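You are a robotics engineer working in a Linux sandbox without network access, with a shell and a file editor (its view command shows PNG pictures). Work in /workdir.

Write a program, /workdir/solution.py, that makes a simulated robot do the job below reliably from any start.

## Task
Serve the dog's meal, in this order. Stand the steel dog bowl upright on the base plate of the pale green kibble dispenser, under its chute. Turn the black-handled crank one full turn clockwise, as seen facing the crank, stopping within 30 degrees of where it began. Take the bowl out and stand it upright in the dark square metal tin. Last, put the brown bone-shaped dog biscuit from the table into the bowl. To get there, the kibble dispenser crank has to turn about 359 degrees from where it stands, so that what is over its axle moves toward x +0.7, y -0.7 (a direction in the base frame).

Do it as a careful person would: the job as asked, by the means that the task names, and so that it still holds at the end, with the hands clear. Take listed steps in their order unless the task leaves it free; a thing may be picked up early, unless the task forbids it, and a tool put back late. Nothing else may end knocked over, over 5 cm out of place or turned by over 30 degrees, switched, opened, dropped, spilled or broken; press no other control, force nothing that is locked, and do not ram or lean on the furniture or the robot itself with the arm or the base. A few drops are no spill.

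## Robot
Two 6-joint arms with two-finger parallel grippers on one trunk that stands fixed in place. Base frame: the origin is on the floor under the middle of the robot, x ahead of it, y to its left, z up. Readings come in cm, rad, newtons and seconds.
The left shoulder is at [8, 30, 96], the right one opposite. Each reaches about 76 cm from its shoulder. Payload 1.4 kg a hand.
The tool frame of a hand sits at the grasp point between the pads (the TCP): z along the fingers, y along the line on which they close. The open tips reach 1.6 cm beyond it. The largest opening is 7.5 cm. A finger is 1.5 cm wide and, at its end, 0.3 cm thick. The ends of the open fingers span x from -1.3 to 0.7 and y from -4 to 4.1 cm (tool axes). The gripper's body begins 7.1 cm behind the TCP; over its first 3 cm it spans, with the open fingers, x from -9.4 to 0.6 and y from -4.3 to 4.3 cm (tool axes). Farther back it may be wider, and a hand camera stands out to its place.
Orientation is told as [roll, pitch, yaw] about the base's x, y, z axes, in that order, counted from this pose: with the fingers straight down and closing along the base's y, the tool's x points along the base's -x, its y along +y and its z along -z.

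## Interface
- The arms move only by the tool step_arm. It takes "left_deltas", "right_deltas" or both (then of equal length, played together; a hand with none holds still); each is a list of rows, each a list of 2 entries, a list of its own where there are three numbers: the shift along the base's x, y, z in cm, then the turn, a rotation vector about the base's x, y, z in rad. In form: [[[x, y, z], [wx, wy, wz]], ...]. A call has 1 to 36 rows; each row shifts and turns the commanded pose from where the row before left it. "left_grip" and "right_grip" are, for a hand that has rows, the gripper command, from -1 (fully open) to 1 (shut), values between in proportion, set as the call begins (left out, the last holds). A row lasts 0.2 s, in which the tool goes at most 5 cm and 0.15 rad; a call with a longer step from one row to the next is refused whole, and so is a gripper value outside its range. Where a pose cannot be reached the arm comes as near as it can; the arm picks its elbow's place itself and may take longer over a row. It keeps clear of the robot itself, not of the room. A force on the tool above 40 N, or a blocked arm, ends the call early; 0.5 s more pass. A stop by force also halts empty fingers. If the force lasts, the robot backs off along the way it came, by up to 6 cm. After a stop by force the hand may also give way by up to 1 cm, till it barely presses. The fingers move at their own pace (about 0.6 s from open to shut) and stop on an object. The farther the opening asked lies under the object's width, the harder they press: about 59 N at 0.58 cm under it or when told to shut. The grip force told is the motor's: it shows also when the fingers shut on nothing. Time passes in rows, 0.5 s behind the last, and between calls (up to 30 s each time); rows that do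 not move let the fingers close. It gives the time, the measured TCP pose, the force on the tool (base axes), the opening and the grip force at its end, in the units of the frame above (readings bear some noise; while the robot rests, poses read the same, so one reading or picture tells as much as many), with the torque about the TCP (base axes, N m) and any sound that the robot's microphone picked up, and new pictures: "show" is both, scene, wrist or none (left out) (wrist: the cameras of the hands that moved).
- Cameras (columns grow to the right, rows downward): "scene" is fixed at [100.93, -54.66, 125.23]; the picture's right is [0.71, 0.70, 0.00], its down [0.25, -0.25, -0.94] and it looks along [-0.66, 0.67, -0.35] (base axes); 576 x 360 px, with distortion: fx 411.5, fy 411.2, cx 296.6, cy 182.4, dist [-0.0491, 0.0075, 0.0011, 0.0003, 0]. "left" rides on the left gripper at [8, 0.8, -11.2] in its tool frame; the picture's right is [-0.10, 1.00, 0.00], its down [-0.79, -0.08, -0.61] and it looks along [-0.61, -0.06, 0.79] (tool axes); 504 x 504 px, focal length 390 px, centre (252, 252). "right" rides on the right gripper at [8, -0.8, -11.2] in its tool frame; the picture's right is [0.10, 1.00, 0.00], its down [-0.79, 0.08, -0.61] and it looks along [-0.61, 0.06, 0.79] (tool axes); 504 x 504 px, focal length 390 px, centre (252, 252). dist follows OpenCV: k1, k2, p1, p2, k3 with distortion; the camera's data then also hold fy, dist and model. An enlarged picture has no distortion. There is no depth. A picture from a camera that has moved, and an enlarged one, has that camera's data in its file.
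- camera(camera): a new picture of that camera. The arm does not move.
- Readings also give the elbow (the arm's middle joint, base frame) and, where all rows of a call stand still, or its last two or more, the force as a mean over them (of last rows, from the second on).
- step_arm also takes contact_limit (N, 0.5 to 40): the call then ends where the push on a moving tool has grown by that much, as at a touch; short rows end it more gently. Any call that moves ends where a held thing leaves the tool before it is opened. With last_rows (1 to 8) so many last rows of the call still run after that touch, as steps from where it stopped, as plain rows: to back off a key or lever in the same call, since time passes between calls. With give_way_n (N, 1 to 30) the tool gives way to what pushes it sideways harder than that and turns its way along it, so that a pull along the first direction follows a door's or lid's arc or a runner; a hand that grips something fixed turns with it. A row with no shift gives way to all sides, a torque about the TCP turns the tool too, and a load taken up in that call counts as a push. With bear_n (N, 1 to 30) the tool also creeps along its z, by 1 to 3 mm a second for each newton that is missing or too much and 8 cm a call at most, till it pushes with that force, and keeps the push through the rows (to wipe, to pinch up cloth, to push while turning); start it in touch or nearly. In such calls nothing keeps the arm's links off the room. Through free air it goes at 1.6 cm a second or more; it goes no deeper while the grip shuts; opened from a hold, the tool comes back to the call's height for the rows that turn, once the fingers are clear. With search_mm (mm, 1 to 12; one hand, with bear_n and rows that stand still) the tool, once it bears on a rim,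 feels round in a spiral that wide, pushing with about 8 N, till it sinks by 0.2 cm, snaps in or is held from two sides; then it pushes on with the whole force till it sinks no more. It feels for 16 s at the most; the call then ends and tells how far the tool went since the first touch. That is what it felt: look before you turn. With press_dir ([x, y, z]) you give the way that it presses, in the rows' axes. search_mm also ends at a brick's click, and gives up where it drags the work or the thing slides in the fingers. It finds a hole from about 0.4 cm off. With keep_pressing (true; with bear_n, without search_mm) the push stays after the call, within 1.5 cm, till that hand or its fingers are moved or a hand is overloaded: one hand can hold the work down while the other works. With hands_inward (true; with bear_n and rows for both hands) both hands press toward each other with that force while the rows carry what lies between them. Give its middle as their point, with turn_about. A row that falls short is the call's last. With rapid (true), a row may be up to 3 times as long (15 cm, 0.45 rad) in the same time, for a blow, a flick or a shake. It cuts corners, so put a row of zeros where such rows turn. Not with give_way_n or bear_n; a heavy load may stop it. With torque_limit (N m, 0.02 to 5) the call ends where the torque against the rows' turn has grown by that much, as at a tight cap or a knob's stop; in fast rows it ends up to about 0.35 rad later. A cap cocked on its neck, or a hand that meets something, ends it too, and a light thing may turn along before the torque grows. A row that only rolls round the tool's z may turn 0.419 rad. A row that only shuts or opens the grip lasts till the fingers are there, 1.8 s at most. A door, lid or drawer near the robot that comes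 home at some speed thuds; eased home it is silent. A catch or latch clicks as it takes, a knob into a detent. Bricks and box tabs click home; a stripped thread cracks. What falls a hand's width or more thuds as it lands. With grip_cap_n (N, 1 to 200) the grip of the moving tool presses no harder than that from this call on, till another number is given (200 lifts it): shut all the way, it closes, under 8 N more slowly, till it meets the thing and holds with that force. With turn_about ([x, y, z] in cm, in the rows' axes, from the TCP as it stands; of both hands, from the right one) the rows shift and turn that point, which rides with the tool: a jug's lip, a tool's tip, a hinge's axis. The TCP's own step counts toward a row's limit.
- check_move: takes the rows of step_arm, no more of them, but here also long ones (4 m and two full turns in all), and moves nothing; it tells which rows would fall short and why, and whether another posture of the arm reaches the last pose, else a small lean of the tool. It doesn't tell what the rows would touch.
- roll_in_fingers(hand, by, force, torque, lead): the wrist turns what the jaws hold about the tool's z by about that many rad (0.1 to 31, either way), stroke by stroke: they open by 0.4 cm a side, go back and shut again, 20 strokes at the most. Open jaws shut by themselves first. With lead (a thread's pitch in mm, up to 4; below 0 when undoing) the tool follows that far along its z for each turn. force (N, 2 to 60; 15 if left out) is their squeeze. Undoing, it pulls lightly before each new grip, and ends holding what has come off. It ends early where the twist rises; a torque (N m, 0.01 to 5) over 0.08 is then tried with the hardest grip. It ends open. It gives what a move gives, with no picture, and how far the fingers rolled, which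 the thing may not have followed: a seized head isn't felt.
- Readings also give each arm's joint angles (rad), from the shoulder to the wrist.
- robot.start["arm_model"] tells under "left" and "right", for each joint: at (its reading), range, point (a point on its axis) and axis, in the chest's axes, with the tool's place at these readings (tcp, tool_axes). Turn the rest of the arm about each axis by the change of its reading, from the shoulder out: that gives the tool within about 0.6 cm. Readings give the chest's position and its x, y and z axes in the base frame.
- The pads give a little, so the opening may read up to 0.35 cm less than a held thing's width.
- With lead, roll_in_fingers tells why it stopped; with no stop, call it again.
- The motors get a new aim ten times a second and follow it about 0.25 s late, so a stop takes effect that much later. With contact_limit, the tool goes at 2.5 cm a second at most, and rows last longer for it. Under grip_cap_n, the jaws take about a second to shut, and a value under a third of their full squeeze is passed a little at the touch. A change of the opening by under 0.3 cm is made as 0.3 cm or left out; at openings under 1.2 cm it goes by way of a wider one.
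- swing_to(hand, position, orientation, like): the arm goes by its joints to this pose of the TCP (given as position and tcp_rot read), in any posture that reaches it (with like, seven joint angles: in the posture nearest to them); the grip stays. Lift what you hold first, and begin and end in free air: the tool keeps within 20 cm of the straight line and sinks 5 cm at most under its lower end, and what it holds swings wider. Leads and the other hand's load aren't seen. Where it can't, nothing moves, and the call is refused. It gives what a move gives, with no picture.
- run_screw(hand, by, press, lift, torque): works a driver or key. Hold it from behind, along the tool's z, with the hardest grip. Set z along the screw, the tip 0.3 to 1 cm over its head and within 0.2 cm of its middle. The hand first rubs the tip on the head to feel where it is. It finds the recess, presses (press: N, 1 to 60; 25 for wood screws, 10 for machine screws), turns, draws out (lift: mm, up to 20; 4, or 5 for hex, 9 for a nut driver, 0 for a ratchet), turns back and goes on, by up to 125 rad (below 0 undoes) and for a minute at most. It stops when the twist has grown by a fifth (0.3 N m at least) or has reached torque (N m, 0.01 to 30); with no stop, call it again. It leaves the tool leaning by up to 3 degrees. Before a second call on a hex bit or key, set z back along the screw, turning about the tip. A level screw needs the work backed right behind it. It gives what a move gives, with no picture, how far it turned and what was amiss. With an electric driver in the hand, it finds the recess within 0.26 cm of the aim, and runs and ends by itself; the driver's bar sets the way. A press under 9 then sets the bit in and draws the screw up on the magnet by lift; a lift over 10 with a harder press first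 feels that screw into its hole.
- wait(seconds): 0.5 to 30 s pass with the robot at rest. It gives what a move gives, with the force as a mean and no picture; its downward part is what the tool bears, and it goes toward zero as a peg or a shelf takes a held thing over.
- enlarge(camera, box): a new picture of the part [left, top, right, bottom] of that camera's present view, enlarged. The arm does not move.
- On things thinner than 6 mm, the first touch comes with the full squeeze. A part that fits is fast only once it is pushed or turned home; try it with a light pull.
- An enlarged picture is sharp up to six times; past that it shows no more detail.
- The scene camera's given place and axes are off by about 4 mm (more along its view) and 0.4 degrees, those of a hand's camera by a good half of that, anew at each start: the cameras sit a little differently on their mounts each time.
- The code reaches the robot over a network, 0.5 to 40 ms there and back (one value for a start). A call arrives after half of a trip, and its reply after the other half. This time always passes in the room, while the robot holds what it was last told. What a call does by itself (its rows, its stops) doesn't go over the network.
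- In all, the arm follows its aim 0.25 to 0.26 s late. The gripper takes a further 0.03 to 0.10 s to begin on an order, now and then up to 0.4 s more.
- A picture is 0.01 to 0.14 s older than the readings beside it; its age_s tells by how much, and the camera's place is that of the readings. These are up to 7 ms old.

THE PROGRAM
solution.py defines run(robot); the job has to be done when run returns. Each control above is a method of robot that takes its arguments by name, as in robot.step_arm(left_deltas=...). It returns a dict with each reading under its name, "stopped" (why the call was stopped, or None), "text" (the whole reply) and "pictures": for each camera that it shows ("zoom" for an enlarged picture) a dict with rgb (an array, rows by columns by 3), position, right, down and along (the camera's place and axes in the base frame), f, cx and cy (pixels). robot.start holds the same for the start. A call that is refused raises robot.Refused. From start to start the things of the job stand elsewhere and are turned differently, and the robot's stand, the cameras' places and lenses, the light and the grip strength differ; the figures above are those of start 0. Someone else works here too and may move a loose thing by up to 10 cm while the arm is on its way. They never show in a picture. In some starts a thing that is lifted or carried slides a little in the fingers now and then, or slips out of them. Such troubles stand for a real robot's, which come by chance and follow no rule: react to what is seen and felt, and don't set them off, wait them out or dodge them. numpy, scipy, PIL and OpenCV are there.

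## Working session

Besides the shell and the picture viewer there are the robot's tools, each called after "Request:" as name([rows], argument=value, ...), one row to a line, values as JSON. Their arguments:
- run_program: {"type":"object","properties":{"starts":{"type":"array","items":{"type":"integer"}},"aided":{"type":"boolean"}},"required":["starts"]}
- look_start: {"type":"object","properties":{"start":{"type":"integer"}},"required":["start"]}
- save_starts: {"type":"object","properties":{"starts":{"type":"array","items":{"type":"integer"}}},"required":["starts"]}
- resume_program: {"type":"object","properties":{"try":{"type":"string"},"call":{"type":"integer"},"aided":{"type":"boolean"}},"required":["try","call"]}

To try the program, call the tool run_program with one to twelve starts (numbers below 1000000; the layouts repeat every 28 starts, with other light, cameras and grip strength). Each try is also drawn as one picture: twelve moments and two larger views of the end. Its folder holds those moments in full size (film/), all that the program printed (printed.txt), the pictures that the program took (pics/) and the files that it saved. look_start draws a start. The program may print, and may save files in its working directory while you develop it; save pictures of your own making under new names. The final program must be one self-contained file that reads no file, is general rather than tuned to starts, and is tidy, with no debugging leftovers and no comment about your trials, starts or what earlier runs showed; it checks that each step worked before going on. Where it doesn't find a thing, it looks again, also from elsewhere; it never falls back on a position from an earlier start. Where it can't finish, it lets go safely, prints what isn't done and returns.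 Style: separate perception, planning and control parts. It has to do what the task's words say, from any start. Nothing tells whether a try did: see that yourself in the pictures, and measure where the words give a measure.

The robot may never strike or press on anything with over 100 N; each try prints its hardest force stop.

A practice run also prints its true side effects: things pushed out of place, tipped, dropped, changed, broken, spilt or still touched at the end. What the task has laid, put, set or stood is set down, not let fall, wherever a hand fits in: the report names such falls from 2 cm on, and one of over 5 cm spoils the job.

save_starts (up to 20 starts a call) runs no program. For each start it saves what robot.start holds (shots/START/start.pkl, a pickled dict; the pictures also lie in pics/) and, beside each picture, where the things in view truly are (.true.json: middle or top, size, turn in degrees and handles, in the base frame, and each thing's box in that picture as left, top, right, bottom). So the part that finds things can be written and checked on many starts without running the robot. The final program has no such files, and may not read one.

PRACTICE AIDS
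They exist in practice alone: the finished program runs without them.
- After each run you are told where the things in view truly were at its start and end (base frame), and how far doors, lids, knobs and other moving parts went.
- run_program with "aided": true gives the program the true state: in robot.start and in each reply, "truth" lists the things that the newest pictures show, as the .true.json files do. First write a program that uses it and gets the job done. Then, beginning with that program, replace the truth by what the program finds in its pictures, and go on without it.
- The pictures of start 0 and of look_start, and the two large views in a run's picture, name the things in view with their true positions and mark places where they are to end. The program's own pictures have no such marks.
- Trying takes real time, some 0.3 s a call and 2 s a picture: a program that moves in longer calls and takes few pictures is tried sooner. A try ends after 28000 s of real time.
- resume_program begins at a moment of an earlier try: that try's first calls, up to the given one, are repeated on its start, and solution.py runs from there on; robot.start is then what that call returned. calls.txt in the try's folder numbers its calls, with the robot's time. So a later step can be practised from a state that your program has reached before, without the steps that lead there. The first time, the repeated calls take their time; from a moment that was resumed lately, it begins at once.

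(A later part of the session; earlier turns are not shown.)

Request:
run_program(starts=[34,39,43,51,57,60,61,66,68,69,77,84], aided=true)

```text
start 34: the program ran to its end; ended at 355 s after 225 calls; force stops 0; side effects: none; picture: runs/025_start34/film.png
truly, at the start (base frame, cm): dog food bowl middle [41.1, 12.0, 77.8], turned -132.0 degrees; kibble dispenser stand top [61.5, 2.1, 76.2], turned -45.0 degrees; kibble dispenser crank middle [61.9, -2.3, 98.1], turned to 1.2 degrees (shut 0.0, open 360.0); brownie tray top [51.1, 30.5, 75.4], turned 49.0 degrees; dog biscuit middle [21.1, 16.8, 75.5], turned -74.0 degrees; brownie tray middle [51.1, 30.5, 77.0], turned 49.0 degrees; kibble dispenser middle [63.6, 4.2, 98.5], turned -45.0 degrees
truly, at the end (base frame, cm): dog food bowl middle [52.2, 30.6, 78.2], turned -157.0 degrees; kibble dispenser stand top [61.5, 2.1, 76.2], turned -45.0 degrees; kibble dispenser crank middle [61.9, -2.3, 98.3], turned to 357.7 degrees (shut 0.0, open 360.0); brownie tray top [51.1, 30.5, 75.4], turned 49.0 degrees; dog biscuit middle [52.4, 28.4, 76.3], turned 18.0 degrees; brownie tray middle [51.1, 30.5, 77.0], turned 49.0 degrees
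truly, parts that move: kibble dispenser crank turns from 0 (shut) to 360 (open) degrees: 1.2 at the start, 1.2 to 357.7 on the way, 357.7 at the end
[225] The meal is served.

start 39: the program ran to its end; ended at 383 s after 262 calls; force stops 0; side effects: none; picture: runs/025_start39/film.png
truly, at the start (base frame, cm): dog food bowl middle [41.6, 2.0, 77.8], turned 144.0 degrees; kibble dispenser stand top [68.6, -4.9, 76.2], turned -45.0 degrees; kibble dispenser crank middle [68.9, -9.3, 98.1], turned to 1.2 degrees (shut 0.0, open 360.0); brownie tray top [57.0, 19.5, 75.4], turned 51.0 degrees; dog biscuit middle [22.1, 9.2, 75.5], turned -99.0 degrees; brownie tray middle [57.0, 19.5, 77.0], turned 51.0 degrees
truly, at the end (base frame, cm): dog food bowl middle [57.7, 19.8, 78.2], turned -155.0 degrees; kibble dispenser stand top [68.7, -4.9, 76.2], turned -45.0 degrees; kibble dispenser crank middle [69.0, -9.3, 98.4], turned to 356.8 degrees (shut 0.0, open 360.0); brownie tray top [57.0, 19.5, 75.4], turned 51.0 degrees; dog biscuit middle [55.1, 19.9, 77.4], turned 4.0 degrees; brownie tray middle [57.0, 19.5, 77.0], turned 51.0 degrees
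truly, parts that move: kibble dispenser crank turns from 0 (shut) to 360 (open) degrees: 1.2 at the start, 1.2 to 356.8 on the way, 356.8 at the end
[225] Setback: the biscuit is not in the fingers.
[262] The meal is served.

start 43: the program ran to its end; ended at 389 s after 253 calls; force stops 0; side effects: none; picture: runs/025_start43/film.png
truly, at the start (base frame, cm): dog food bowl middle [37.6, 7.4, 77.8], turned 50.0 degrees; kibble dispenser stand top [65.1, -1.4, 76.2], turned -45.0 degrees; kibble dispenser crank middle [65.4, -5.8, 98.1], turned to 1.2 degrees (shut 0.0, open 360.0); brownie tray top [56.8, 25.2, 75.4], turned -44.0 degrees; dog biscuit middle [21.6, 17.6, 75.5], turned -50.0 degrees; brownie tray middle [56.8, 25.2, 77.0], turned -44.0 degrees; kibble dispenser middle [67.2, 0.7, 98.5], turned -45.0 degrees
truly, at the end (base frame, cm): dog food bowl middle [58.1, 25.2, 78.2], turned 12.0 degrees; kibble dispenser stand top [65.1, -1.4, 76.2], turned -45.0 degrees; kibble dispenser crank middle [65.4, -5.8, 98.3], turned to 357.9 degrees (shut 0.0, open 360.0); brownie tray top [56.8, 25.2, 75.4], turned -44.0 degrees; dog biscuit middle [57.6, 26.6, 76.9], turned -113.0 degrees; brownie tray middle [56.8, 25.2, 77.0], turned -44.0 degrees
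truly, parts that move: kibble dispenser crank turns from 0 (shut) to 360 (open) degrees: 1.2 at the start, 1.2 to 357.9 on the way, 357.9 at the end
[253] The meal is served.

start 51: the program ran to its end; ended at 327 s after 231 calls; force stops 0; side effects: none; picture: runs/025_start51/film.png
truly, at the start (base frame, cm): dog food bowl middle [39.5, -1.8, 77.8], turned -136.0 degrees; kibble dispenser stand top [65.1, -1.4, 76.2], turned -45.0 degrees; kibble dispenser crank middle [65.4, -5.8, 98.1], turned to 1.2 degrees (shut 0.0, open 360.0); brownie tray top [54.7, 25.2, 75.4], turned 54.0 degrees; dog biscuit middle [29.3, 12.6, 75.5], turned -86.0 degrees; brownie tray middle [54.7, 25.2, 77.0], turned 54.0 degrees; kibble dispenser middle [67.2, 0.7, 98.5], turned -45.0 degrees
truly, at the end (base frame, cm): dog food bowl middle [55.8, 25.2, 78.2], turned -175.0 degrees; kibble dispenser stand top [65.1, -1.4, 76.2], turned -45.0 degrees; kibble dispenser crank middle [65.4, -5.8, 98.1], turned to 361.9 degrees (shut 0.0, open 360.0); brownie tray top [54.7, 25.2, 75.4], turned 54.0 degrees; dog biscuit middle [54.8, 22.6, 76.9], turned -8.0 degrees; brownie tray middle [54.7, 25.2, 77.0], turned 54.0 degrees
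truly, parts that move: kibble dispenser crank turns from 0 (shut) to 360 (open) degrees: 1.2 at the start, 1.2 to 361.9 on the way, 361.9 at the end
[231] The meal is served.

start 57: the program ran to its end; ended at 370 s after 250 calls; force stops 0; side effects: none; picture: runs/025_start57/film.png
truly, at the start (base frame, cm): dog food bowl middle [44.8, 7.1, 77.8], turned 48.0 degrees; kibble dispenser stand top [68.6, -4.9, 76.2], turned -45.0 degrees; kibble dispenser crank middle [68.9, -9.3, 98.1], turned to 1.2 degrees (shut 0.0, open 360.0); brownie tray top [61.0, 22.6, 75.4], turned 46.0 degrees; dog biscuit middle [23.5, 11.3, 75.5], turned -149.0 degrees; brownie tray middle [61.0, 22.6, 77.0], turned 46.0 degrees
truly, at the end (base frame, cm): dog food bowl middle [61.9, 21.6, 78.2], turned 34.0 degrees; kibble dispenser stand top [68.6, -4.9, 76.2], turned -45.0 degrees; kibble dispenser crank middle [68.9, -9.3, 98.2], turned to 360.1 degrees (shut 0.0, open 360.0); brownie tray top [61.0, 22.6, 75.4], turned 46.0 degrees; dog biscuit middle [62.8, 21.7, 76.3], turned 76.0 degrees; brownie tray middle [61.0, 22.6, 77.0], turned 46.0 degrees
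truly, parts that move: kibble dispenser crank turns from 0 (shut) to 360 (open) degrees: 1.2 at the start, 1.2 to 360.1 on the way, 360.1 at the end
[215] Setback: the biscuit is not in the fingers.
[250] The meal is served.

start 60: the program ran to its end; ended at 282 s after 208 calls; force stops 0; side effects: none; picture: runs/025_start60/film.png
truly, at the start (base frame, cm): dog food bowl middle [30.9, 15.5, 77.8], turned -59.0 degrees; kibble dispenser stand top [45.0, -12.0, 76.2], turned -90.0 degrees; kibble dispenser crank middle [42.2, -15.3, 98.1], turned to 1.2 degrees (shut 0.0, open 360.0); brownie tray top [53.0, 14.0, 75.4], turned 90.0 degrees; dog biscuit middle [22.2, 32.1, 75.5], turned -39.0 degrees; kibble dispenser middle [48.0, -12.0, 98.5], turned -90.0 degrees; brownie tray middle [53.0, 14.0, 77.0], turned 90.0 degrees; apple middle [80.0, -28.7, 79.0], turned -179.0 degrees
truly, at the end (base frame, cm): dog food bowl middle [53.7, 14.1, 78.2], turned -20.0 degrees; kibble dispenser stand top [45.1, -12.0, 76.2], turned -90.0 degrees; kibble dispenser crank middle [42.2, -15.3, 98.7], turned to 351.2 degrees (shut 0.0, open 360.0); brownie tray top [53.0, 14.0, 75.4], turned 90.0 degrees; dog biscuit middle [53.4, 12.7, 77.0], turned 103.0 degrees; kibble dispenser middle [48.1, -12.0, 98.5], turned -90.0 degrees; brownie tray middle [53.0, 14.0, 77.0], turned 90.0 degrees
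truly, parts that move: kibble dispenser crank turns from 0 (shut) to 360 (open) degrees: 1.2 at the start, 1.2 to 351.2 on the way, 351.2 at the end
[208] The meal is served.

start 61: the program ran to its end; ended at 338 s after 227 calls; force stops 0; side effects: none; picture: runs/025_start61/film.png
truly, at the start (base frame, cm): dog food bowl middle [40.7, 6.9, 77.8], turned 146.0 degrees; kibble dispenser stand top [65.1, -1.4, 76.2], turned -45.0 degrees; kibble dispenser crank middle [65.4, -5.8, 98.1], turned to 1.2 degrees (shut 0.0, open 360.0); brownie tray top [56.0, 24.5, 75.4], turned -38.0 degrees; dog biscuit middle [20.6, 19.3, 75.5], turned 157.0 degrees; brownie tray middle [56.0, 24.5, 77.0], turned -38.0 degrees; kibble dispenser middle [67.2, 0.7, 98.5], turned -45.0 degrees
truly, at the end (base frame, cm): dog food bowl middle [57.1, 24.4, 78.2], turned 115.0 degrees; kibble dispenser stand top [65.1, -1.4, 76.2], turned -45.0 degrees; kibble dispenser crank middle [65.4, -5.8, 98.3], turned to 358.1 degrees (shut 0.0, open 360.0); brownie tray top [56.0, 24.5, 75.4], turned -38.0 degrees; dog biscuit middle [55.9, 27.1, 77.2], turned 62.0 degrees; brownie tray middle [56.0, 24.5, 77.0], turned -38.0 degrees
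truly, parts that move: kibble dispenser crank turns from 0 (shut) to 360 (open) degrees: 1.2 at the start, 1.2 to 358.1 on the way, 358.1 at the end
[227] The meal is served.

start 66: the program ran to its end; ended at 297 s after 224 calls; force stops 0; side effects: none; picture: runs/025_start66/film.png
truly, at the start (base frame, cm): dog food bowl middle [40.0, 3.3, 77.8], turned -161.0 degrees; kibble dispenser crank middle [68.9, -9.3, 98.1], turned to 1.2 degrees (shut 0.0, open 360.0); brownie tray top [60.8, 21.5, 75.4], turned 130.0 degrees; dog biscuit middle [27.6, 12.5, 75.5], turned 132.0 degrees; brownie tray middle [60.8, 21.5, 77.0], turned 130.0 degrees
truly, at the end (base frame, cm): dog food bowl middle [61.7, 21.7, 78.2], turned -152.0 degrees; kibble dispenser stand top [68.6, -4.9, 76.2], turned -45.0 degrees; kibble dispenser crank middle [68.9, -9.3, 98.2], turned to 359.5 degrees (shut 0.0, open 360.0); brownie tray top [60.8, 21.5, 75.4], turned 129.0 degrees; dog biscuit middle [64.4, 21.2, 77.0], turned -40.0 degrees; brownie tray middle [60.8, 21.5, 77.0], turned 129.0 degrees
truly, parts that move: kibble dispenser crank turns from 0 (shut) to 360 (open) degrees: 1.2 at the start, 1.2 to 359.5 on the way, 359.5 at the end
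[224] The meal is served.

start 68: the program ran to its end; ended at 307 s after 235 calls; force stops 0; side effects: none; picture: runs/025_start68/film.png
truly, at the start (base frame, cm): dog food bowl middle [39.2, 8.8, 77.8], turned 127.0 degrees; kibble dispenser stand top [68.6, 2.1, 76.2], turned -45.0 degrees; kibble dispenser crank middle [68.9, -2.3, 98.1], turned to 1.2 degrees (shut 0.0, open 360.0); brownie tray top [63.8, 36.6, 75.4], turned 49.0 degrees; dog biscuit middle [43.8, 20.8, 75.5], turned 135.0 degrees; brownie tray middle [63.8, 36.6, 77.0], turned 49.0 degrees; kibble dispenser middle [70.7, 4.2, 98.5], turned -45.0 degrees
truly, at the end (base frame, cm): dog food bowl middle [65.2, 36.8, 78.2], turned 108.0 degrees; kibble dispenser stand top [68.6, 2.1, 76.2], turned -45.0 degrees; kibble dispenser crank middle [68.9, -2.2, 97.4], turned to 372.8 degrees (shut 0.0, open 360.0); brownie tray top [63.8, 36.6, 75.4], turned 49.0 degrees; dog biscuit middle [66.6, 36.5, 77.1], turned 176.0 degrees; brownie tray middle [63.8, 36.6, 77.0], turned 49.0 degrees
truly, parts that move: kibble dispenser crank turns from 0 (shut) to 360 (open) degrees: 1.2 at the start, 1.2 to 372.8 on the way, 372.8 at the end
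[235] The meal is served.

start 69: the program ran to its end; ended at 308 s after 232 calls; force stops 0; side effects: none; picture: runs/025_start69/film.png
truly, at the start (base frame, cm): dog food bowl middle [42.6, 3.6, 77.8], turned -159.0 degrees; kibble dispenser stand top [72.1, -1.4, 76.2], turned -45.0 degrees; kibble dispenser crank middle [72.5, -5.8, 98.1], turned to 1.2 degrees (shut 0.0, open 360.0); brownie tray top [65.0, 28.1, 75.4], turned -53.0 degrees; dog biscuit middle [27.3, 11.6, 75.5], turned 97.0 degrees; brownie tray middle [65.0, 28.1, 77.0], turned -53.0 degrees
truly, at the end (base frame, cm): dog food bowl middle [65.7, 28.0, 78.2], turned -173.0 degrees; kibble dispenser stand top [72.1, -1.4, 76.2], turned -45.0 degrees; kibble dispenser crank middle [72.5, -5.8, 97.8], turned to 366.5 degrees (shut 0.0, open 360.0); brownie tray top [65.0, 28.1, 75.4], turned -53.0 degrees; dog biscuit middle [67.0, 28.3, 77.4], turned -170.0 degrees
truly, parts that move: kibble dispenser crank turns from 0 (shut) to 360 (open) degrees: 1.2 at the start, 1.2 to 366.5 on the way, 366.5 at the end
[232] The meal is served.

start 77: the program ran to its end; ended at 355 s after 262 calls; force stops 0; side effects: none; picture: runs/025_start77/film.png
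truly, at the start (base frame, cm): dog food bowl middle [41.2, 12.0, 77.8], turned -122.0 degrees; kibble dispenser stand top [68.6, 2.1, 76.2], turned -45.0 degrees; kibble dispenser crank middle [68.9, -2.3, 98.1], turned to 1.2 degrees (shut 0.0, open 360.0); brownie tray top [60.5, 33.8, 75.4], turned -44.0 degrees; dog biscuit middle [23.7, 21.1, 75.5], turned -108.0 degrees; brownie tray middle [60.5, 33.8, 77.0], turned -44.0 degrees; kibble dispenser middle [70.7, 4.2, 98.5], turned -45.0 degrees
truly, at the end (base frame, cm): dog food bowl middle [61.5, 34.2, 78.2], turned -139.0 degrees; kibble dispenser stand top [68.6, 2.1, 76.2], turned -45.0 degrees; kibble dispenser crank middle [68.9, -2.3, 97.9], turned to 364.1 degrees (shut 0.0, open 360.0); brownie tray top [60.5, 33.8, 75.4], turned -44.0 degrees; dog biscuit middle [61.6, 30.4, 76.9], turned 2.0 degrees; brownie tray middle [60.5, 33.8, 77.0], turned -44.0 degrees
truly, parts that move: kibble dispenser crank turns from 0 (shut) to 360 (open) degrees: 1.2 at the start, 1.2 to 364.1 on the way, 364.1 at the end
[156] Setback: the left arm was stopped: stopped in row 7 (left hand): the held thing left the tool; the commanded pose is now the measured one.
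[228] Setback: the biscuit is not in the fingers.
[262] The meal is served.

start 84: the program ran to its end; ended at 343 s after 231 calls; force stops 0; side effects: none; picture: runs/025_start84/film.png
truly, at the start (base frame, cm): dog food bowl middle [38.1, 10.0, 77.8], turned -130.0 degrees; kibble dispenser stand top [61.5, 2.1, 76.2], turned -45.0 degrees; kibble dispenser crank middle [61.9, -2.3, 98.1], turned to 1.2 degrees (shut 0.0, open 360.0); brownie tray top [52.5, 30.8, 75.4], turned -126.0 degrees; dog biscuit middle [23.5, 16.3, 75.5], turned -144.0 degrees; brownie tray middle [52.5, 30.8, 77.0], turned -126.0 degrees; kibble dispenser middle [63.6, 4.2, 98.5], turned -45.0 degrees
truly, at the end (base frame, cm): dog food bowl middle [53.7, 31.2, 78.2], turned -150.0 degrees; kibble dispenser stand top [61.5, 2.1, 76.2], turned -45.0 degrees; kibble dispenser crank middle [61.9, -2.3, 98.4], turned to 355.6 degrees (shut 0.0, open 360.0); brownie tray top [52.5, 30.8, 75.4], turned -126.0 degrees; dog biscuit middle [53.7, 29.1, 77.0], turned -59.0 degrees; brownie tray middle [52.5, 30.8, 77.0], turned -126.0 degrees
truly, parts that move: kibble dispenser crank turns from 0 (shut) to 360 (open) degrees: 1.2 at the start, 0.3 to 355.6 on the way, 355.6 at the end
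[231] The meal is served.
```

```bash
cd /workdir; ls; wc -l src/*.py; cat dev/mk.sh; cat dev/summ.sh
```

```text
__pycache__
dev
pics
runs
shots
solution.py
src
start0
  304 src/p1_geometry.py
  277 src/p2_perception.py
  334 src/p2b_world.py
  293 src/p3_planning.py
  157 src/p4_control.py
  373 src/p5_job.py
 1738 total
#!/bin/bash
cd /workdir; if [ -n "$1" ]; then cat src/p*.py dev/devtail.py dev/$1 > solution.py; else cat src/p*.py > solution.py; fi; python3 -m py_compile solution.py
#!/bin/bash
cd /workdir; for d in runs/$1_start*; do echo "== $d"; grep -E "push_round|lower|shut|Setback|STOP|cpu|sound|hear|SPOT|shows" $d/trace.txt | sed -E 's/ off \[[^]]*\]//; s/ F \[.*, (.*)\]/ F\1/; s/push_round/P/; s/lower (.)[a-z]* short/L\1/; s/^ *\[[0-9]+\] (L|P|shut|shows)/\1/; s/shows_biscuit_in_bowl/in/' | cut -c1-110| tr '\n' ';' | sed 's/  */ /g'; echo; grep held $d/trace.txt | awk '{for(i=1;i<=NF;i++){if($i=="slide")s=$(i+1); if($i=="true")t=$(i+1)}; if($3=="NOT"||s>0.5||s<-0.5||t>6) printf "%s%s%s/%s ", $1,($3=="NOT"?"N":""), s, t}'; echo; done
```

```bash
cd /workdir; cat src/p1_geometry.py src/p2_perception.py
```

```text
"""Serve the dog's meal: bowl under the chute, one turn of the crank, bowl into the tin, biscuit into the bowl.

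Parts: geometry and models, perception, planning, control, and the job itself.
Lengths are in cm and angles in rad. A pose is a 4 x 4 matrix in the base frame; most helpers take stacks of them.
"""
import copy
import itertools
from collections import namedtuple

import cv2
import numpy as np
from scipy.spatial.distance import cdist
from scipy.spatial.transform import Rotation

# ======================================================================================================================
# Geometry and models
# ======================================================================================================================

X, Y, Z = 0, 1, 2
SIDES = ("left", "right")
deg = np.radians


def other_side(side):
    return SIDES[1 - SIDES.index(side)]


def unit(v):
    return v / np.maximum(np.linalg.norm(v, axis=-1, keepdims=True), 1e-9)


def wrap(angle, period=2 * np.pi):
    return (angle + period / 2) % period - period / 2


def shift(x=0.0, y=0.0, z=0.0):
    offset = np.stack(np.broadcast_arrays(x, y, z), -1)
    pose = np.tile(np.eye(4), offset.shape[:-1] + (1, 1))
    pose[..., :3, 3] = offset
    return pose


def turn(axis, angle):
    i, j = (axis + 1) % 3, (axis + 2) % 3
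    pose = np.tile(np.eye(4), np.shape(angle) + (1, 1))
    pose[..., i, i] = pose[..., j, j] = np.cos(angle)
    pose[..., j, i], pose[..., i, j] = np.sin(angle), -np.sin(angle)
    return pose


def make_pose(axes, position):
    """The pose at a position whose rotation is nearest to the given matrix."""
    u, _, vt = np.linalg.svd(axes)
    pose = shift(*position)
    pose[:3, :3] = u @ vt
    return pose


def nudged(pose, step):
    """The pose shifted by step[:3] and turned about its own origin by the rotation vector step[3:], in base axes."""
    step = np.asarray(step, float)
    rotation = Rotation.from_rotvec(step[..., 3:].reshape(-1, 3)).as_matrix().reshape(step.shape[:-1] + (3, 3))
    out = shift(*np.moveaxis(place(pose) + step[..., :3], -1, 0))
    out[..., :3, :3] = rotation @ pose[..., :3, :3]
    return out


def difference(a, b):
    """The step for which nudged(a, step) is b."""
    return np.r_[b[:3, 3] - a[:3, 3], Rotation.from_matrix(b[:3, :3] @ a[:3, :3].T).as_rotvec()]


def apply(pose, points):
    return np.asarray(points, float) @ np.swapaxes(pose[..., :3, :3], -1, -2) + pose[..., None, :3, 3]


def inverse(pose):
    return np.linalg.inv(pose)


def place(pose):
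    return pose[..., :3, 3]


def heading(pose):
    return np.arctan2(pose[..., 1, 0], pose[..., 0, 0])


def tilt(pose):
    return np.arccos(np.clip(pose[..., 2, 2], -1, 1))


def apart(a, b):
    """The distance between two poses, seen from above."""
    return np.linalg.norm(place(a)[..., :2] - place(b)[..., :2], axis=-1)


def combinations(*values):
    """Every combination of the given values, as one flat array for each argument."""
    return [grid.ravel() for grid in np.meshgrid(*values, indexing="ij")]


def circle(radius, z, middle=(0.0, 0.0), corners=20):
    angle = np.linspace(0, 2 * np.pi, corners, endpoint=False)
    return np.c_[middle[0] + radius * np.cos(angle), middle[1] + radius * np.sin(angle), np.full(corners, float(z))]


def rectangle(half_x, half_y, z, middle=(0.0, 0.0), rounding=0.0):
    points = []
    for quarter, (sx, sy) in enumerate([(1, 1), (-1, 1), (-1, -1), (1, -1)]):
        for angle in np.linspace(0, np.pi / 2, 4 if rounding else 1) + quarter * np.pi / 2:
            points.append((middle[0] + sx * (half_x - rounding) + rounding * np.cos(angle),
                           middle[1] + sy * (half_y - rounding) + rounding * np.sin(angle), z))
    return np.array(points, float)


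def edge_samples(starts, ends, inside, spacing=0.6):
    """Points along line pieces, each as three rows: the point, a point just further on, and a point on the inner side."""
    counts = np.maximum(1, np.round(np.linalg.norm(ends - starts, axis=1) / spacing)).astype(int)
    piece = np.repeat(np.arange(len(starts)), counts)
    share = (np.arange(counts.sum()) - (np.cumsum(counts) - counts)[piece] + 0.5) / counts[piece]
    along = (ends - starts)[piece]
    points = starts[piece] + along * share[:, None]
    return np.stack([points, points + 0.05 * unit(along), np.broadcast_to(inside, points.shape)], 1)


class Solid:
    """A convex solid between a bottom and a top polygon with equally many corners."""

    def __init__(self, bottom, top):
        self.bottom, self.top = bottom, top
        self.middle = (bottom.mean(0) + top.mean(0)) / 2
        up = np.cross(bottom[1] - bottom[0], bottom[2] - bottom[1])
        normals = np.vstack([np.cross(np.roll(bottom, -1, 0) - bottom, top - bottom), up, up])
        on_face = np.vstack([bottom, bottom[0], top[0]])
        self.normals = unit(normals * np.sign(((on_face - self.middle) * normals).sum(1))[:, None])
        self.offsets = (self.normals * on_face).sum(1)

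    def moved(self, pose):
        return Solid(apply(pose, self.bottom), apply(pose, self.top))

    def distance(self, points):
        return (points @ self.normals.T - self.offsets).max(-1)

    def hides(self, eye, points):
        """Whether the solid lies between the eye (or each of a stack of eyes) and each point."""
        sight = points - eye[..., None, :]
        slope = sight @ self.normals.T
        share = (self.offsets - eye @ self.normals.T)[..., None, :] / np.where(np.abs(slope) < 1e-9, 1e-9, slope)
        enters, leaves = np.where(slope < 0, share, -np.inf).max(-1), np.where(slope >= 0, share, np.inf).min(-1)
        return (enters < leaves) & (enters > 0) & (enters < 1 - 0.5 / np.linalg.norm(sight, axis=-1))

    def outline(self, eye):
        faces = self.normals @ eye > self.offsets
        sides = faces[:-2]
        low, high, upright = sides != faces[-2], sides != faces[-1], sides != np.roll(sides, 1)
        starts = np.vstack([self.bottom[low], self.top[high], self.bottom[upright]])
        ends = np.vstack([np.roll(self.bottom, -1, 0)[low], np.roll(self.top, -1, 0)[high], self.top[upright]])
        return edge_samples(starts, ends, self.middle)

    def rim(self):
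        return edge_samples(self.top, np.roll(self.top, -1, 0), self.top.mean(0))


def block(half_x, half_y, low, high, middle=(0.0, 0.0), rounding=0.0):
    return Solid(rectangle(half_x, half_y, low, middle, rounding), rectangle(half_x, half_y, high, middle, rounding))


def cone(low_radius, high_radius, low, high, middle=(0.0, 0.0), corners=20):
    return Solid(circle(low_radius, low, middle, corners), circle(high_radius, high, middle, corners))


# Every thing has its origin in the middle of its foot, z up.
TABLE_HEIGHT = 75.0
CRUISE_FLOOR = TABLE_HEIGHT + 3.0  # free moves keep their margin above this, for low things not yet seen
ROOM_HALF_WIDTH = 56.0  # the arms stay this near the middle line, clear of chairs and the worktop
BEAM = block(13.0, 43.5, 79.0, 85.5, (2.5, 0.0))  # carries the robot's arms
BEAM_GUARD = block(14.5, 45.0, 77.5, 87.0, (2.5, 0.0))  # the robot keeps its hands out of this

BOWL_RADIUS, BOWL_FOOT_RADIUS, BOWL_HEIGHT = 7.5, 6.2, 5.45
BOWL, NEAR_BOWL = (cone(BOWL_FOOT_RADIUS, BOWL_RADIUS, 0, BOWL_HEIGHT, corners=count) for count in (64, 128))
BOWL_FLOOR = cone(6.03, 6.03, 0, 0.12, corners=48)
BOWL_WALLS = [Solid(rectangle(0.1, 1.7, 0, (BOWL_FOOT_RADIUS, 0)), rectangle(0.1, 2.0, BOWL_HEIGHT, (BOWL_RADIUS, 0)))
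              .moved(turn(Z, k * np.pi / 6)) for k in range(12)]

TIN_HALF, TIN_HEIGHT, TIN_FLOOR = 10.0, 3.9, 0.4
TIN = block(TIN_HALF, TIN_HALF, 0, TIN_HEIGHT, rounding=1.5)
TIN_WALLS = [block(TIN_HALF, 0.2, 0, TIN_HEIGHT, (0, TIN_HALF - 0.2)).moved(turn(Z, k * np.pi / 2)) for k in range(4)]

BISCUIT_HEIGHT = 1.1
BISCUIT = block(2.8, 1.3, 0, BISCUIT_HEIGHT)  # x along the bone

# The dispenser's y axis runs from the crank to the column; x points to the right of someone who faces the crank.
PLATE_HEIGHT = 1.2
PLATE = block(11.87, 11.87, 0.15, 1.0)
DISPENSER = [PLATE, block(3.36, 3.16, 1.0, 25.7, (0, 8.45)), cone(4.4, 4.4, 18.9, 26.4, (0, 1.95)),
             cone(1.8, 1.8, 16.6, 19.4, corners=12)]  # plate, column, housing, chute
HOPPER = [cone(3.3, 7.5, 26.4, 33.0, (0, 1.95), 12), cone(7.5, 7.5, 33.0, 47.0, (0, 1.95), 12)]
UNSEEN_DISPENSER = block(30.0, 60.0, TABLE_HEIGHT, TABLE_HEIGHT + 47.0, (68.0, 0.0))  # where it may be until it is found
CRANK_RADIUS, CRANK_AXLE = 4.0, shift(0, -3.5, 23.2)
HANDLE_LENGTH, HANDLE_RADIUS = 4.7, 1.2
HANDLE = cone(HANDLE_RADIUS, HANDLE_RADIUS, 2.2, HANDLE_LENGTH - 0.15, corners=16).moved(turn(X, np.pi / 2))
CRANK = [block(3.3, 1.2, -0.5, 2.3, (2, 0)).moved(turn(X, np.pi / 2)),
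         cone(1.3, 1.3, 0, HANDLE_LENGTH, (CRANK_RADIUS, 0), 8).moved(turn(X, np.pi / 2))]  # round the axle, at three o'clock

# A place for the bowl: on which thing and where, how far to give way to the fingers, and how near is near enough.
Seat = namedtuple("Seat", "thing offset inset tolerance")
UNDER_CHUTE = Seat("dispenser", shift(0, -3.2, PLATE_HEIGHT), 0.0, 1.5)
IN_TIN = Seat("tin", shift(z=TIN_FLOOR), 0.8, 4.0)


def handle_root(angle):
    """Where the handle leaves the crank, in the dispenser's frame; the angle runs clockwise from three o'clock."""
    return CRANK_AXLE @ shift(CRANK_RADIUS * np.cos(angle), 0, -CRANK_RADIUS * np.sin(angle))


STRAIGHT_DOWN = turn(Y, np.pi)
HOME_REACH, HOME_HEIGHT = 40.0, 86.0
FULL_OPENING = 7.5
FINGERTIP = 1.6


def finger_solids(opening):
    """Hulls of both fingers in the tool frame."""
    return [Solid(rectangle(5.05, 1.75, -7.1, (-4.35, sign * (opening / 2 + 1.75))),
                  rectangle(1.0, 0.15, FINGERTIP, (-0.3, sign * (opening / 2 + 0.15)))) for sign in (-1, 1)]


def hand_balls(opening, camera):
    """Rows of (x, y, z, radius) in the tool frame that fill the fingers, the gripper's body and the camera."""
    balls = [(x, y, -8.6, 1.7) for x in (-8, -4.4, -1) for y in (-3, 0, 3)]
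    balls += [(-4.4, 0, -12, 3.1), (-4.4, 0, -16.6, 3.1), (3, 0, -12, 0.8), (*(camera + (0.6, 0, -0.8)), 1.9)]
    for x, z, radius in [(0.2, 1.2, 0.4), (-0.8, 1.2, 0.4), (0.1, -0.6, 0.55), (-2, -0.6, 0.5), (-0.3, -2.6, 0.9),
                         (-3.2, -2.6, 0.7), (-0.9, -5.2, 1.5), (-4.5, -5.2, 1.1), (-8, -6.4, 1.0)]:
        balls += [(x, sign * (opening / 2 + radius), z, radius) for sign in (-1, 1)]
    return np.array(balls, float)


class Kinematics:
    """Closed-form kinematics of one arm. Joints: swing, shoulder, elbow, wrist pitch, wrist yaw, roll."""

    def __init__(self, start, side):
        model = start["arm_model"][side]
        chest = make_pose(np.transpose(start["chest axes"]), start["chest position"])
        moving = [i for i, axis in enumerate(model["axis"]) if np.any(axis)]
        point = apply(chest, np.array(model["point"])[moving])
        axis = unit(np.array(model["axis"])[moving]) @ chest[:3, :3].T
        tool = chest @ make_pose(np.transpose(model["tool_axes"]), model["tcp"])
        self.base, self.mounting = np.r_[point[0, :2], point[1, 2]], np.eye(4)
        self.shoulder = np.linalg.norm(point[1] - self.base)
        self.upper_arm, self.forearm = np.linalg.norm(point[2] - point[1]), np.linalg.norm(point[3] - point[2])
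        self.wrist_link = np.linalg.norm(np.cross(point[4] - point[3], axis[4]))
        wrist = point[4] + axis[4] * ((point[5] - point[4]) @ axis[4])
        self.wrist_in_tool = apply(inverse(tool), [wrist])[0]
        mirror = np.sign(axis[0, 2])
        travel = (np.array(model["range"])[moving] - np.array(model["at"])[moving, None])
        self.home = self.joints(shift(HOME_REACH, self.base[1], HOME_HEIGHT) @ STRAIGHT_DOWN)
        self.limits = np.sort(self.joints(tool)[:, None] + travel * np.array([[mirror], [1], [1], [1], [mirror], [mirror]]))

    def corrected(self, mounting, offsets):
        """The same arm with its base moved by the mounting and its joints' stops by the offsets."""
        arm = copy.copy(self)
        arm.mounting, arm.limits = mounting, self.limits + offsets[:, None]
        return arm

    def frames(self, joints):
        """Frames at the elbow, the wrist's pitch joint, its yaw joint, and the tool."""
        swing, shoulder, bend, pitch, yaw, roll = np.moveaxis(joints, -1, 0)
        elbow = self.mounting @ shift(*self.base) @ turn(Z, swing) @ shift(self.shoulder) @ turn(Y, shoulder) \
            @ shift(z=self.upper_arm)
        pitch_joint = elbow @ turn(Y, bend) @ shift(z=self.forearm)
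        yaw_joint = pitch_joint @ turn(Y, pitch) @ shift(z=self.wrist_link)
        return elbow, pitch_joint, yaw_joint, yaw_joint @ turn(X, yaw) @ turn(Z, roll) @ shift(*-self.wrist_in_tool)

    def tool(self, joints):
        return self.frames(joints)[-1]

    def joints(self, tool):
        """Joint angles for a tool pose; out of reach, the elbow comes out straight."""
        tool = inverse(self.mounting) @ tool
        wrist = apply(tool, [self.wrist_in_tool])[..., 0, :] - self.base
        swing = np.arctan2(wrist[..., 1], wrist[..., 0])
        local = turn(Z, -swing) @ tool
        lean = np.arctan2(local[..., 0, 2], local[..., 2, 2]) % (2 * np.pi)
        out = np.hypot(wrist[..., 0], wrist[..., 1]) - self.shoulder - self.wrist_link * np.sin(lean)
        up = wrist[..., 2] - self.wrist_link * np.cos(lean)
        a, b = self.upper_arm, self.forearm
        bend = np.arccos(np.clip((out ** 2 + up ** 2 - a ** 2 - b ** 2) / (2 * a * b), -1, 1))
        shoulder = np.arctan2(out, up) - np.arctan2(b * np.sin(bend), a + b * np.cos(bend))
        yaw, roll = -np.arcsin(np.clip(local[..., 1, 2], -1, 1)), np.arctan2(local[..., 1, 0], local[..., 1, 1])
        return np.stack([swing, shoulder, bend, lean - shoulder - bend, yaw, roll], -1)

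    def leeway(self, joints):
        """The least angle left to a joint's stop or to a nearly straight elbow."""
        to_stops = np.minimum(joints - self.limits[:, 0], self.limits[:, 1] - joints).min(-1)
        return np.minimum(to_stops, joints[..., 2] - 0.25)

    def balls(self, joints, hand):
        """Middles and radii of balls that fill the arm from the elbow on, with the given balls of its hand."""
        elbow, pitch_joint, yaw_joint, tool = self.frames(joints)
        links = [place(elbow) + share * (place(pitch_joint) - place(elbow)) for share in (0, 0.25, 0.5, 0.75, 1)]
        middles = np.concatenate([np.stack(links, -2), apply(yaw_joint, [(-6.5, 0, 0)]), apply(tool, hand[:, :3])], -2)
        return middles, np.r_[6.5, 6.0, 5.0, 4.2, 4.5, 4.2, hand[:, 3]]


# ======================================================================================================================
# Perception
# ======================================================================================================================

WORK_AREA = ((12.0, 92.0), (-45.0, 52.0))  # x and y bounds of the part of the table that is searched


def sample(image, pixels):
    """Image values at an array of (column, row) places; zero outside the image."""
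    where = np.clip(pixels, -10, 10000).astype(np.float32)
    return cv2.remap(image, where.reshape(len(where), -1, 2), None, cv2.INTER_LINEAR).reshape(where.shape[:-1])


def camera_pose(picture):
    return make_pose(np.transpose([picture["right"], picture["down"], picture["along"]]), picture["position"])


class Lens:
    """A pinhole camera's picture geometry, with a mask of the pixels that the robot itself leaves free."""

    def __init__(self, picture):
        self.focal, self.centre = picture["f"], np.array([picture["cx"], picture["cy"]]) - 0.5
        self.free = np.zeros(picture["rgb"].shape[:2], np.float32)
        self.free[2:-2, 2:-2] = 1

    def project(self, camera, points):
        local = apply(inverse(camera), points)
        return np.where(local[..., 2:] > 1, local[..., :2] / np.maximum(local[..., 2:], 1) * self.focal + self.centre, -999)

    def cover_hand(self, mount, opening):
        for finger in finger_solids(opening) + [block(5, 6, -9, -6.7, (-4.4, 0))]:
            corners = self.project(mount, np.vstack([finger.bottom, finger.top]))
            hull = cv2.convexHull(corners.astype(np.int32))
            cv2.fillConvexPoly(self.free, hull, 0)
            cv2.polylines(self.free, [hull], True, 0, 10)

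    def cover_balls(self, camera, middles, radii):
        depths = apply(inverse(camera), middles)[:, 2]
        for pixel, radius, depth in zip(self.project(camera, middles), radii, depths):
            if depth > 8:
                cv2.circle(self.free, (int(pixel[0]), int(pixel[1])), int(self.focal * (radius + 1) / depth), 0, -1)


class View(Lens):
    """One picture. Its redness (a log colour ratio, so blind to shade) tells wood from steel, green paint and the tin."""
    ROUGHNESS = 0.09

    def __init__(self, picture, source):
        super().__init__(picture)
        self.source, self.read_pose = source, camera_pose(picture)
        self.rgb = np.ascontiguousarray(picture["rgb"])
        if "dist" in picture:
            given = np.array([[self.focal, 0, picture["cx"]], [0, picture["fy"], picture["cy"]], [0, 0, 1]])
            square = np.array([[self.focal, 0, picture["cx"]], [0, self.focal, picture["cy"]], [0, 0, 1]])
            self.rgb = cv2.undistort(self.rgb, given, np.array(picture["dist"], float), None, square)
        log = np.log(cv2.GaussianBlur(self.rgb.astype(np.float32), (0, 0), 0.7) + 8)
        self.redness = log[..., 0] - 0.7 * log[..., 1] - 0.3 * log[..., 2]
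        self.brightness = log.mean(2)

    def edges(self, camera, samples, reach):
        """For each contour sample the best edge within reach grains across it: place, normal, strength, is it in view.

        A grain is a pixel, or close up the size of the models' own roughness; the normals are scaled to measure grains.
        """
        pixel, further, inner = np.moveaxis(self.project(camera, samples), 1, 0)
        grain = np.maximum(1, self.ROUGHNESS * self.focal / np.linalg.norm(samples[:, 0] - place(camera), axis=1))[:, None]
        along = unit(further - pixel) * grain
        normal = np.c_[along[:, 1], -along[:, 0]]
        normal *= np.sign(((pixel - inner) * normal).sum(1))[:, None]
        offsets = np.arange(-reach - 2.0, reach + 3)
        line = pixel[:, None] + offsets[:, None] * normal[:, None]
        free = sample(self.free, line) > 0.99
        steps = []
        for image in (self.redness, self.brightness):
            profile = np.mean([sample(image, line + k * along[:, None]) for k in (-1.5, 0, 1.5)], 0)
            steps.append(profile[:, 2:] - profile[:, :-2])
        strength = edge_strength(*steps) * (free[:, 2:] & free[:, :-2])
        best = 1 + np.argmax(strength[:, 1:-1] * np.exp(-0.5 * (offsets[2:-2] / reach) ** 2), 1)
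        rows = np.arange(len(samples))
        before, peak, after = (strength[rows, best + k] for k in (-1, 0, 1))
        fraction = np.clip(0.5 * (before - after) / np.minimum(before - 2 * peak + after, -1e-6), -0.5, 0.5)
        in_view = free[:, reach + 2]
        clean = in_view & (peak >= before) & (peak >= after) & free[rows, best - 1] & free[rows, best + 3]
        return pixel + (offsets[best + 1] + fraction)[:, None] * normal, normal / grain ** 2, peak * clean, in_view

    def from_above(self, camera, height, cell):
        """Redness, brightness and free mask on a level plane over the work area, and the plane's grid of points."""
        xs, ys = (np.arange(low, high, cell) for low, high in WORK_AREA)
        grid = np.stack([*np.meshgrid(xs, ys), np.full((len(ys), len(xs)), height)], -1)
        pixels = self.project(camera, grid)
        return sample(self.redness, pixels), sample(self.brightness, pixels), sample(self.free, pixels) > 0.99, grid


def edge_strength(redness_step, brightness_step):
    """How much a step outward looks like a thing's border: mostly by getting redder, else by any change of brightness."""
    return np.maximum(redness_step - 0.02, 0) / 0.06 + np.abs(brightness_step) / 0.4


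def peaks(score, count, spacing):
    """Row and column of the highest local maxima."""
    score, found = score.copy(), []
    for _ in range(count):
        row, column = np.unravel_index(np.argmax(score), score.shape)
        found.append((row, column))
        score[max(0, row - spacing):row + spacing + 1, max(0, column - spacing):column + spacing + 1] = -np.inf
    return found


def search_rim(view, camera, solid, foot_height, headings, slack, count=2):
    """Standing poses at which the solid's top edge fits the picture best, to within slack."""
    cell, rim = 0.25, solid.rim()[::2]
    redness, brightness, free, grid = view.from_above(camera, foot_height + solid.top[0, 2], cell)
    free = cv2.erode(free.astype(np.uint8), np.ones((7, 7), np.uint8))
    slopes = [[cv2.Sobel(cv2.GaussianBlur(image, (0, 0), 0.8), -1, *order) * 0.35 for order in ((1, 0), (0, 1))]
              for image in (redness, brightness)]
    window = cv2.getStructuringElement(cv2.MORPH_ELLIPSE, (2 * int(slack / cell) + 1,) * 2)
    margin, responses = 36, []
    for angle in np.arange(16) * np.pi / 8:
        across = edge_strength(*(dx * np.cos(angle) + dy * np.sin(angle) for dx, dy in slopes))
        along = edge_strength(*(np.abs(dy * np.cos(angle) - dx * np.sin(angle)) for dx, dy in slopes))
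        response = (np.tanh(np.maximum(across - along, 0) / 1.5) * free).astype(np.float32)
        responses.append(np.pad(cv2.GaussianBlur(cv2.dilate(response, window), (0, 0), 1.0)[::2, ::2], margin))
    rows, columns = grid[::2, ::2].shape[:2]
    scores = np.zeros((len(headings), rows, columns), np.float32)
    for score, angle in zip(scores, headings):
        for point, further, _ in apply(turn(Z, angle), rim):
            outward = np.arctan2(point[0] - further[0], further[1] - point[1])
            column, row = np.round(point[:2] / (2 * cell)).astype(int) + margin
            score += responses[int(np.round(outward * 8 / np.pi)) % 16][row:row + rows, column:column + columns]
    return [shift(*grid[2 * row, 2 * column, :2], foot_height) @ turn(Z, headings[np.argmax(scores[:, row, column])])
            for row, column in peaks(scores.max(0), count, 8)]


def bone_template(angle, cell):
    """Masks of a bone lying at an angle and of the ground round it, each summing to one."""
    span = np.arange(-4.2, 4.21, cell)
    x, y = np.meshgrid(span, span)
    length, width = np.abs(x * np.cos(angle) + y * np.sin(angle)), np.abs(y * np.cos(angle) - x * np.sin(angle))
    outside = np.minimum(np.hypot(length - 2.05, width - 0.55) - 0.75, np.maximum(length - 2.05, width - 0.65))
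    masks = [outside < 0, (outside > 0.35) & (outside < 1.2)]
    return [(mask / mask.sum()).astype(np.float32) for mask in masks]


def search_bone(view, camera, foot_height, allowed):
    """The pose at which a biscuit fits the picture best among the allowed points, and how well, from 0 to 1."""
    cell, half = 0.15, 38
    redness, _, free, grid = view.from_above(camera, foot_height + 0.6 * BISCUIT_HEIGHT, cell)
    woody = (free & (redness > 0.17)).astype(np.float32)
    usual = np.median(redness[woody > 0]) if woody.sum() > 5000 else 0.3
    nearby = [cv2.blur(image, (81, 81)) for image in (woody * np.minimum(redness, usual + 0.1), woody)]
    excess = woody * np.clip(redness - (nearby[0] + 0.1 * usual) / (nearby[1] + 0.1), -0.05, 0.25)
    blobs = cv2.blur(excess, (17, 17)) - cv2.blur(excess, (61, 61))
    excess, free = np.pad(excess, half), np.pad(free, half).astype(np.float32)
    best = (None, 0.0)
    for row, column in peaks(blobs, 12, 20):
        if not allowed(grid[row, column]):
            continue
        crop, seen = (image[row:row + 2 * half + 1, column:column + 2 * half + 1] for image in (excess, free))
        for angle in deg(np.arange(0, 180, 6)):
            masks = bone_template(angle, cell)
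            means, squares, shown = ([cv2.matchTemplate(image, mask, cv2.TM_CCORR) for mask in masks]
                                     for image in (crop, crop ** 2, seen))
            spread = np.maximum(sum(squares) - means[0] ** 2 - means[1] ** 2, 0) / 2
            step = (means[0] - means[1]) / 2
            score = step / np.sqrt(step ** 2 + spread + 0.02 ** 2) * (shown[0] > 0.95) * (shown[1] > 0.6)
            offset = (np.array(peaks(score, 1, 0)[0][::-1]) - len(score) // 2) * cell
            if score.max() > best[1]:
                best = (shift(*(grid[row, column, :2] + offset), foot_height) @ turn(Z, angle), float(score.max()))
    return best


class Fit:
    """A model fitted to a picture's edges by robust least squares, from a first guess and a Gaussian prior.

    scene(x) gives the camera's and the model's pose; contour(camera, pose) the samples to look for, in the model's frame.
    """

    def __init__(self, view, scene, contour, guess, mean, covariance, reaches):
        self.x, self.covariance, self.seen, self.matched = guess.copy(), covariance, 0, 0
        information = np.linalg.inv(covariance)
        for reach in reaches:
            camera, pose = scene(self.x)
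            samples = contour(camera, pose)
            if len(samples) < 10:
                self.matched = 0
                break
            found, normal, strength, in_view = view.edges(camera, apply(pose, samples), reach)
            use = strength > 0.4
            points, found, normal, weight = samples[use, 0], found[use], normal[use], np.tanh(strength[use] / 2)

            def misfit(x):
                camera, pose = scene(x)
                return ((view.project(camera, apply(pose, points)) - found) * normal).sum(-1)

            scale = max(1.0, reach / 3)
            error = misfit(self.x)
            jacobian = (misfit(self.x + 1e-5 * np.eye(len(guess))) - error).T / 1e-5
            step = np.zeros(len(guess))
            for _ in range(6):
                weighted = jacobian.T * weight / (scale ** 2 + (error + jacobian @ step) ** 2) / 3
                self.covariance = np.linalg.inv(information + weighted @ jacobian)
                step = self.covariance @ (information @ (mean - self.x) - weighted @ error)
            self.x += step
            self.seen, self.matched = in_view.sum(), (np.abs(misfit(self.x)) < 1.3).sum()
        self.camera, self.pose = scene(self.x)
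        self.surprise = (self.x - mean) @ information @ (self.x - mean)

    def holds(self, least, share=0.65):
        return self.matched >= max(least, share * self.seen) and self.surprise < 45


class Calibration:
    """What is believed about the errors of the arms and the scene camera, and about the dispenser that reveals them.

    Each arm has steady joint offsets, which leave the tool's place nearly true in its home pose; a small error of its
    mounting, counted from that place; and some play at the tool that is forgotten as the tool moves on.
    """
    SLOTS = {"left": slice(0, 18), "right": slice(18, 36), "scene": slice(36, 42), "dispenser": slice(42, 45)}
    JOINT_SPREAD = deg([0.6, 1.0, 0.8, 3.0, 2.0, 3.0])
    MOUNTING_SPREAD = np.r_[0.25, 0.25, 0.25, deg([0.45, 0.8, 0.1])]
    PLAY_SPREAD = np.r_[[0.18] * 3, [deg(0.3)] * 3]
    SCENE_SPREAD = np.r_[[0.7] * 3, [deg(0.5)] * 3]

    def __init__(self, kinematics):
        self.kinematics, self.last_seen_from = kinematics, {}
        arm = np.r_[self.JOINT_SPREAD, self.MOUNTING_SPREAD, self.PLAY_SPREAD]
        self.covariance = np.diag(np.r_[arm, arm, self.SCENE_SPREAD, 30, 30, 2] ** 2)
        self.x = np.zeros(len(self.covariance))

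    def mounting(self, side, errors):
        arm = self.kinematics[side]
        displaced = place(arm.tool(arm.home + errors[..., :6]))
        return nudged(shift(*place(arm.tool(arm.home))), errors[..., 6:12]) @ shift(*np.moveaxis(-displaced, -1, 0))

    def true_tool(self, side, read, x=None):
        errors, arm = (self.x if x is None else x)[..., self.SLOTS[side]], self.kinematics[side]
        return nudged(self.mounting(side, errors) @ arm.tool(arm.joints(read) + errors[..., :6]), errors[..., 12:])

    def read_joints(self, side, tool):
        """The joint angles that the motors read when the tool truly has this pose."""
        errors = self.x[self.SLOTS[side]]
        return self.kinematics[side].joints(inverse(self.mounting(side, errors)) @ nudged(tool, -errors[12:])) - errors[:6]

    def true_arm(self, side):
        """The arm's kinematics with the errors put in."""
        errors = self.x[self.SLOTS[side]]
        return self.kinematics[side].corrected(self.mounting(side, errors), errors[:6])

    def dispenser(self, x=None):
        px, py, angle = np.moveaxis((self.x if x is None else x)[..., self.SLOTS["dispenser"]], -1, 0)
        return shift(px, py, TABLE_HEIGHT) @ turn(Z, angle)

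    def doubt(self, side):
        """How far off the arm's wrist angle may still be."""
        pitch = self.SLOTS[side].start + np.arange(1, 4)
        return np.sqrt(self.covariance[np.ix_(pitch, pitch)].sum())

    def forget_play(self, side, read):
        moved = difference(self.last_seen_from.get(side, read), read)
        kept = np.exp(-(np.linalg.norm(moved[:3]) + 20 * np.linalg.norm(moved[3:]) + 1) / 20)
        play = self.SLOTS[side].start + np.arange(12, 18)
        self.x[play] *= kept
        self.covariance[play] *= kept
        self.covariance[:, play] *= kept
        self.covariance[play, play] += (1 - kept ** 2) * self.PLAY_SPREAD ** 2
        self.last_seen_from[side] = read

    def loosen_dispenser(self, distance):
        """Allow for the dispenser having moved by about that much."""
        slot = self.SLOTS["dispenser"]
        self.covariance[slot, slot] += np.diag([distance, distance, distance / 15]) ** 2

    def take(self, fit):
        size = len(self.x)
        self.x, self.covariance = fit.x[:size].copy(), fit.covariance[:size, :size].copy()
```

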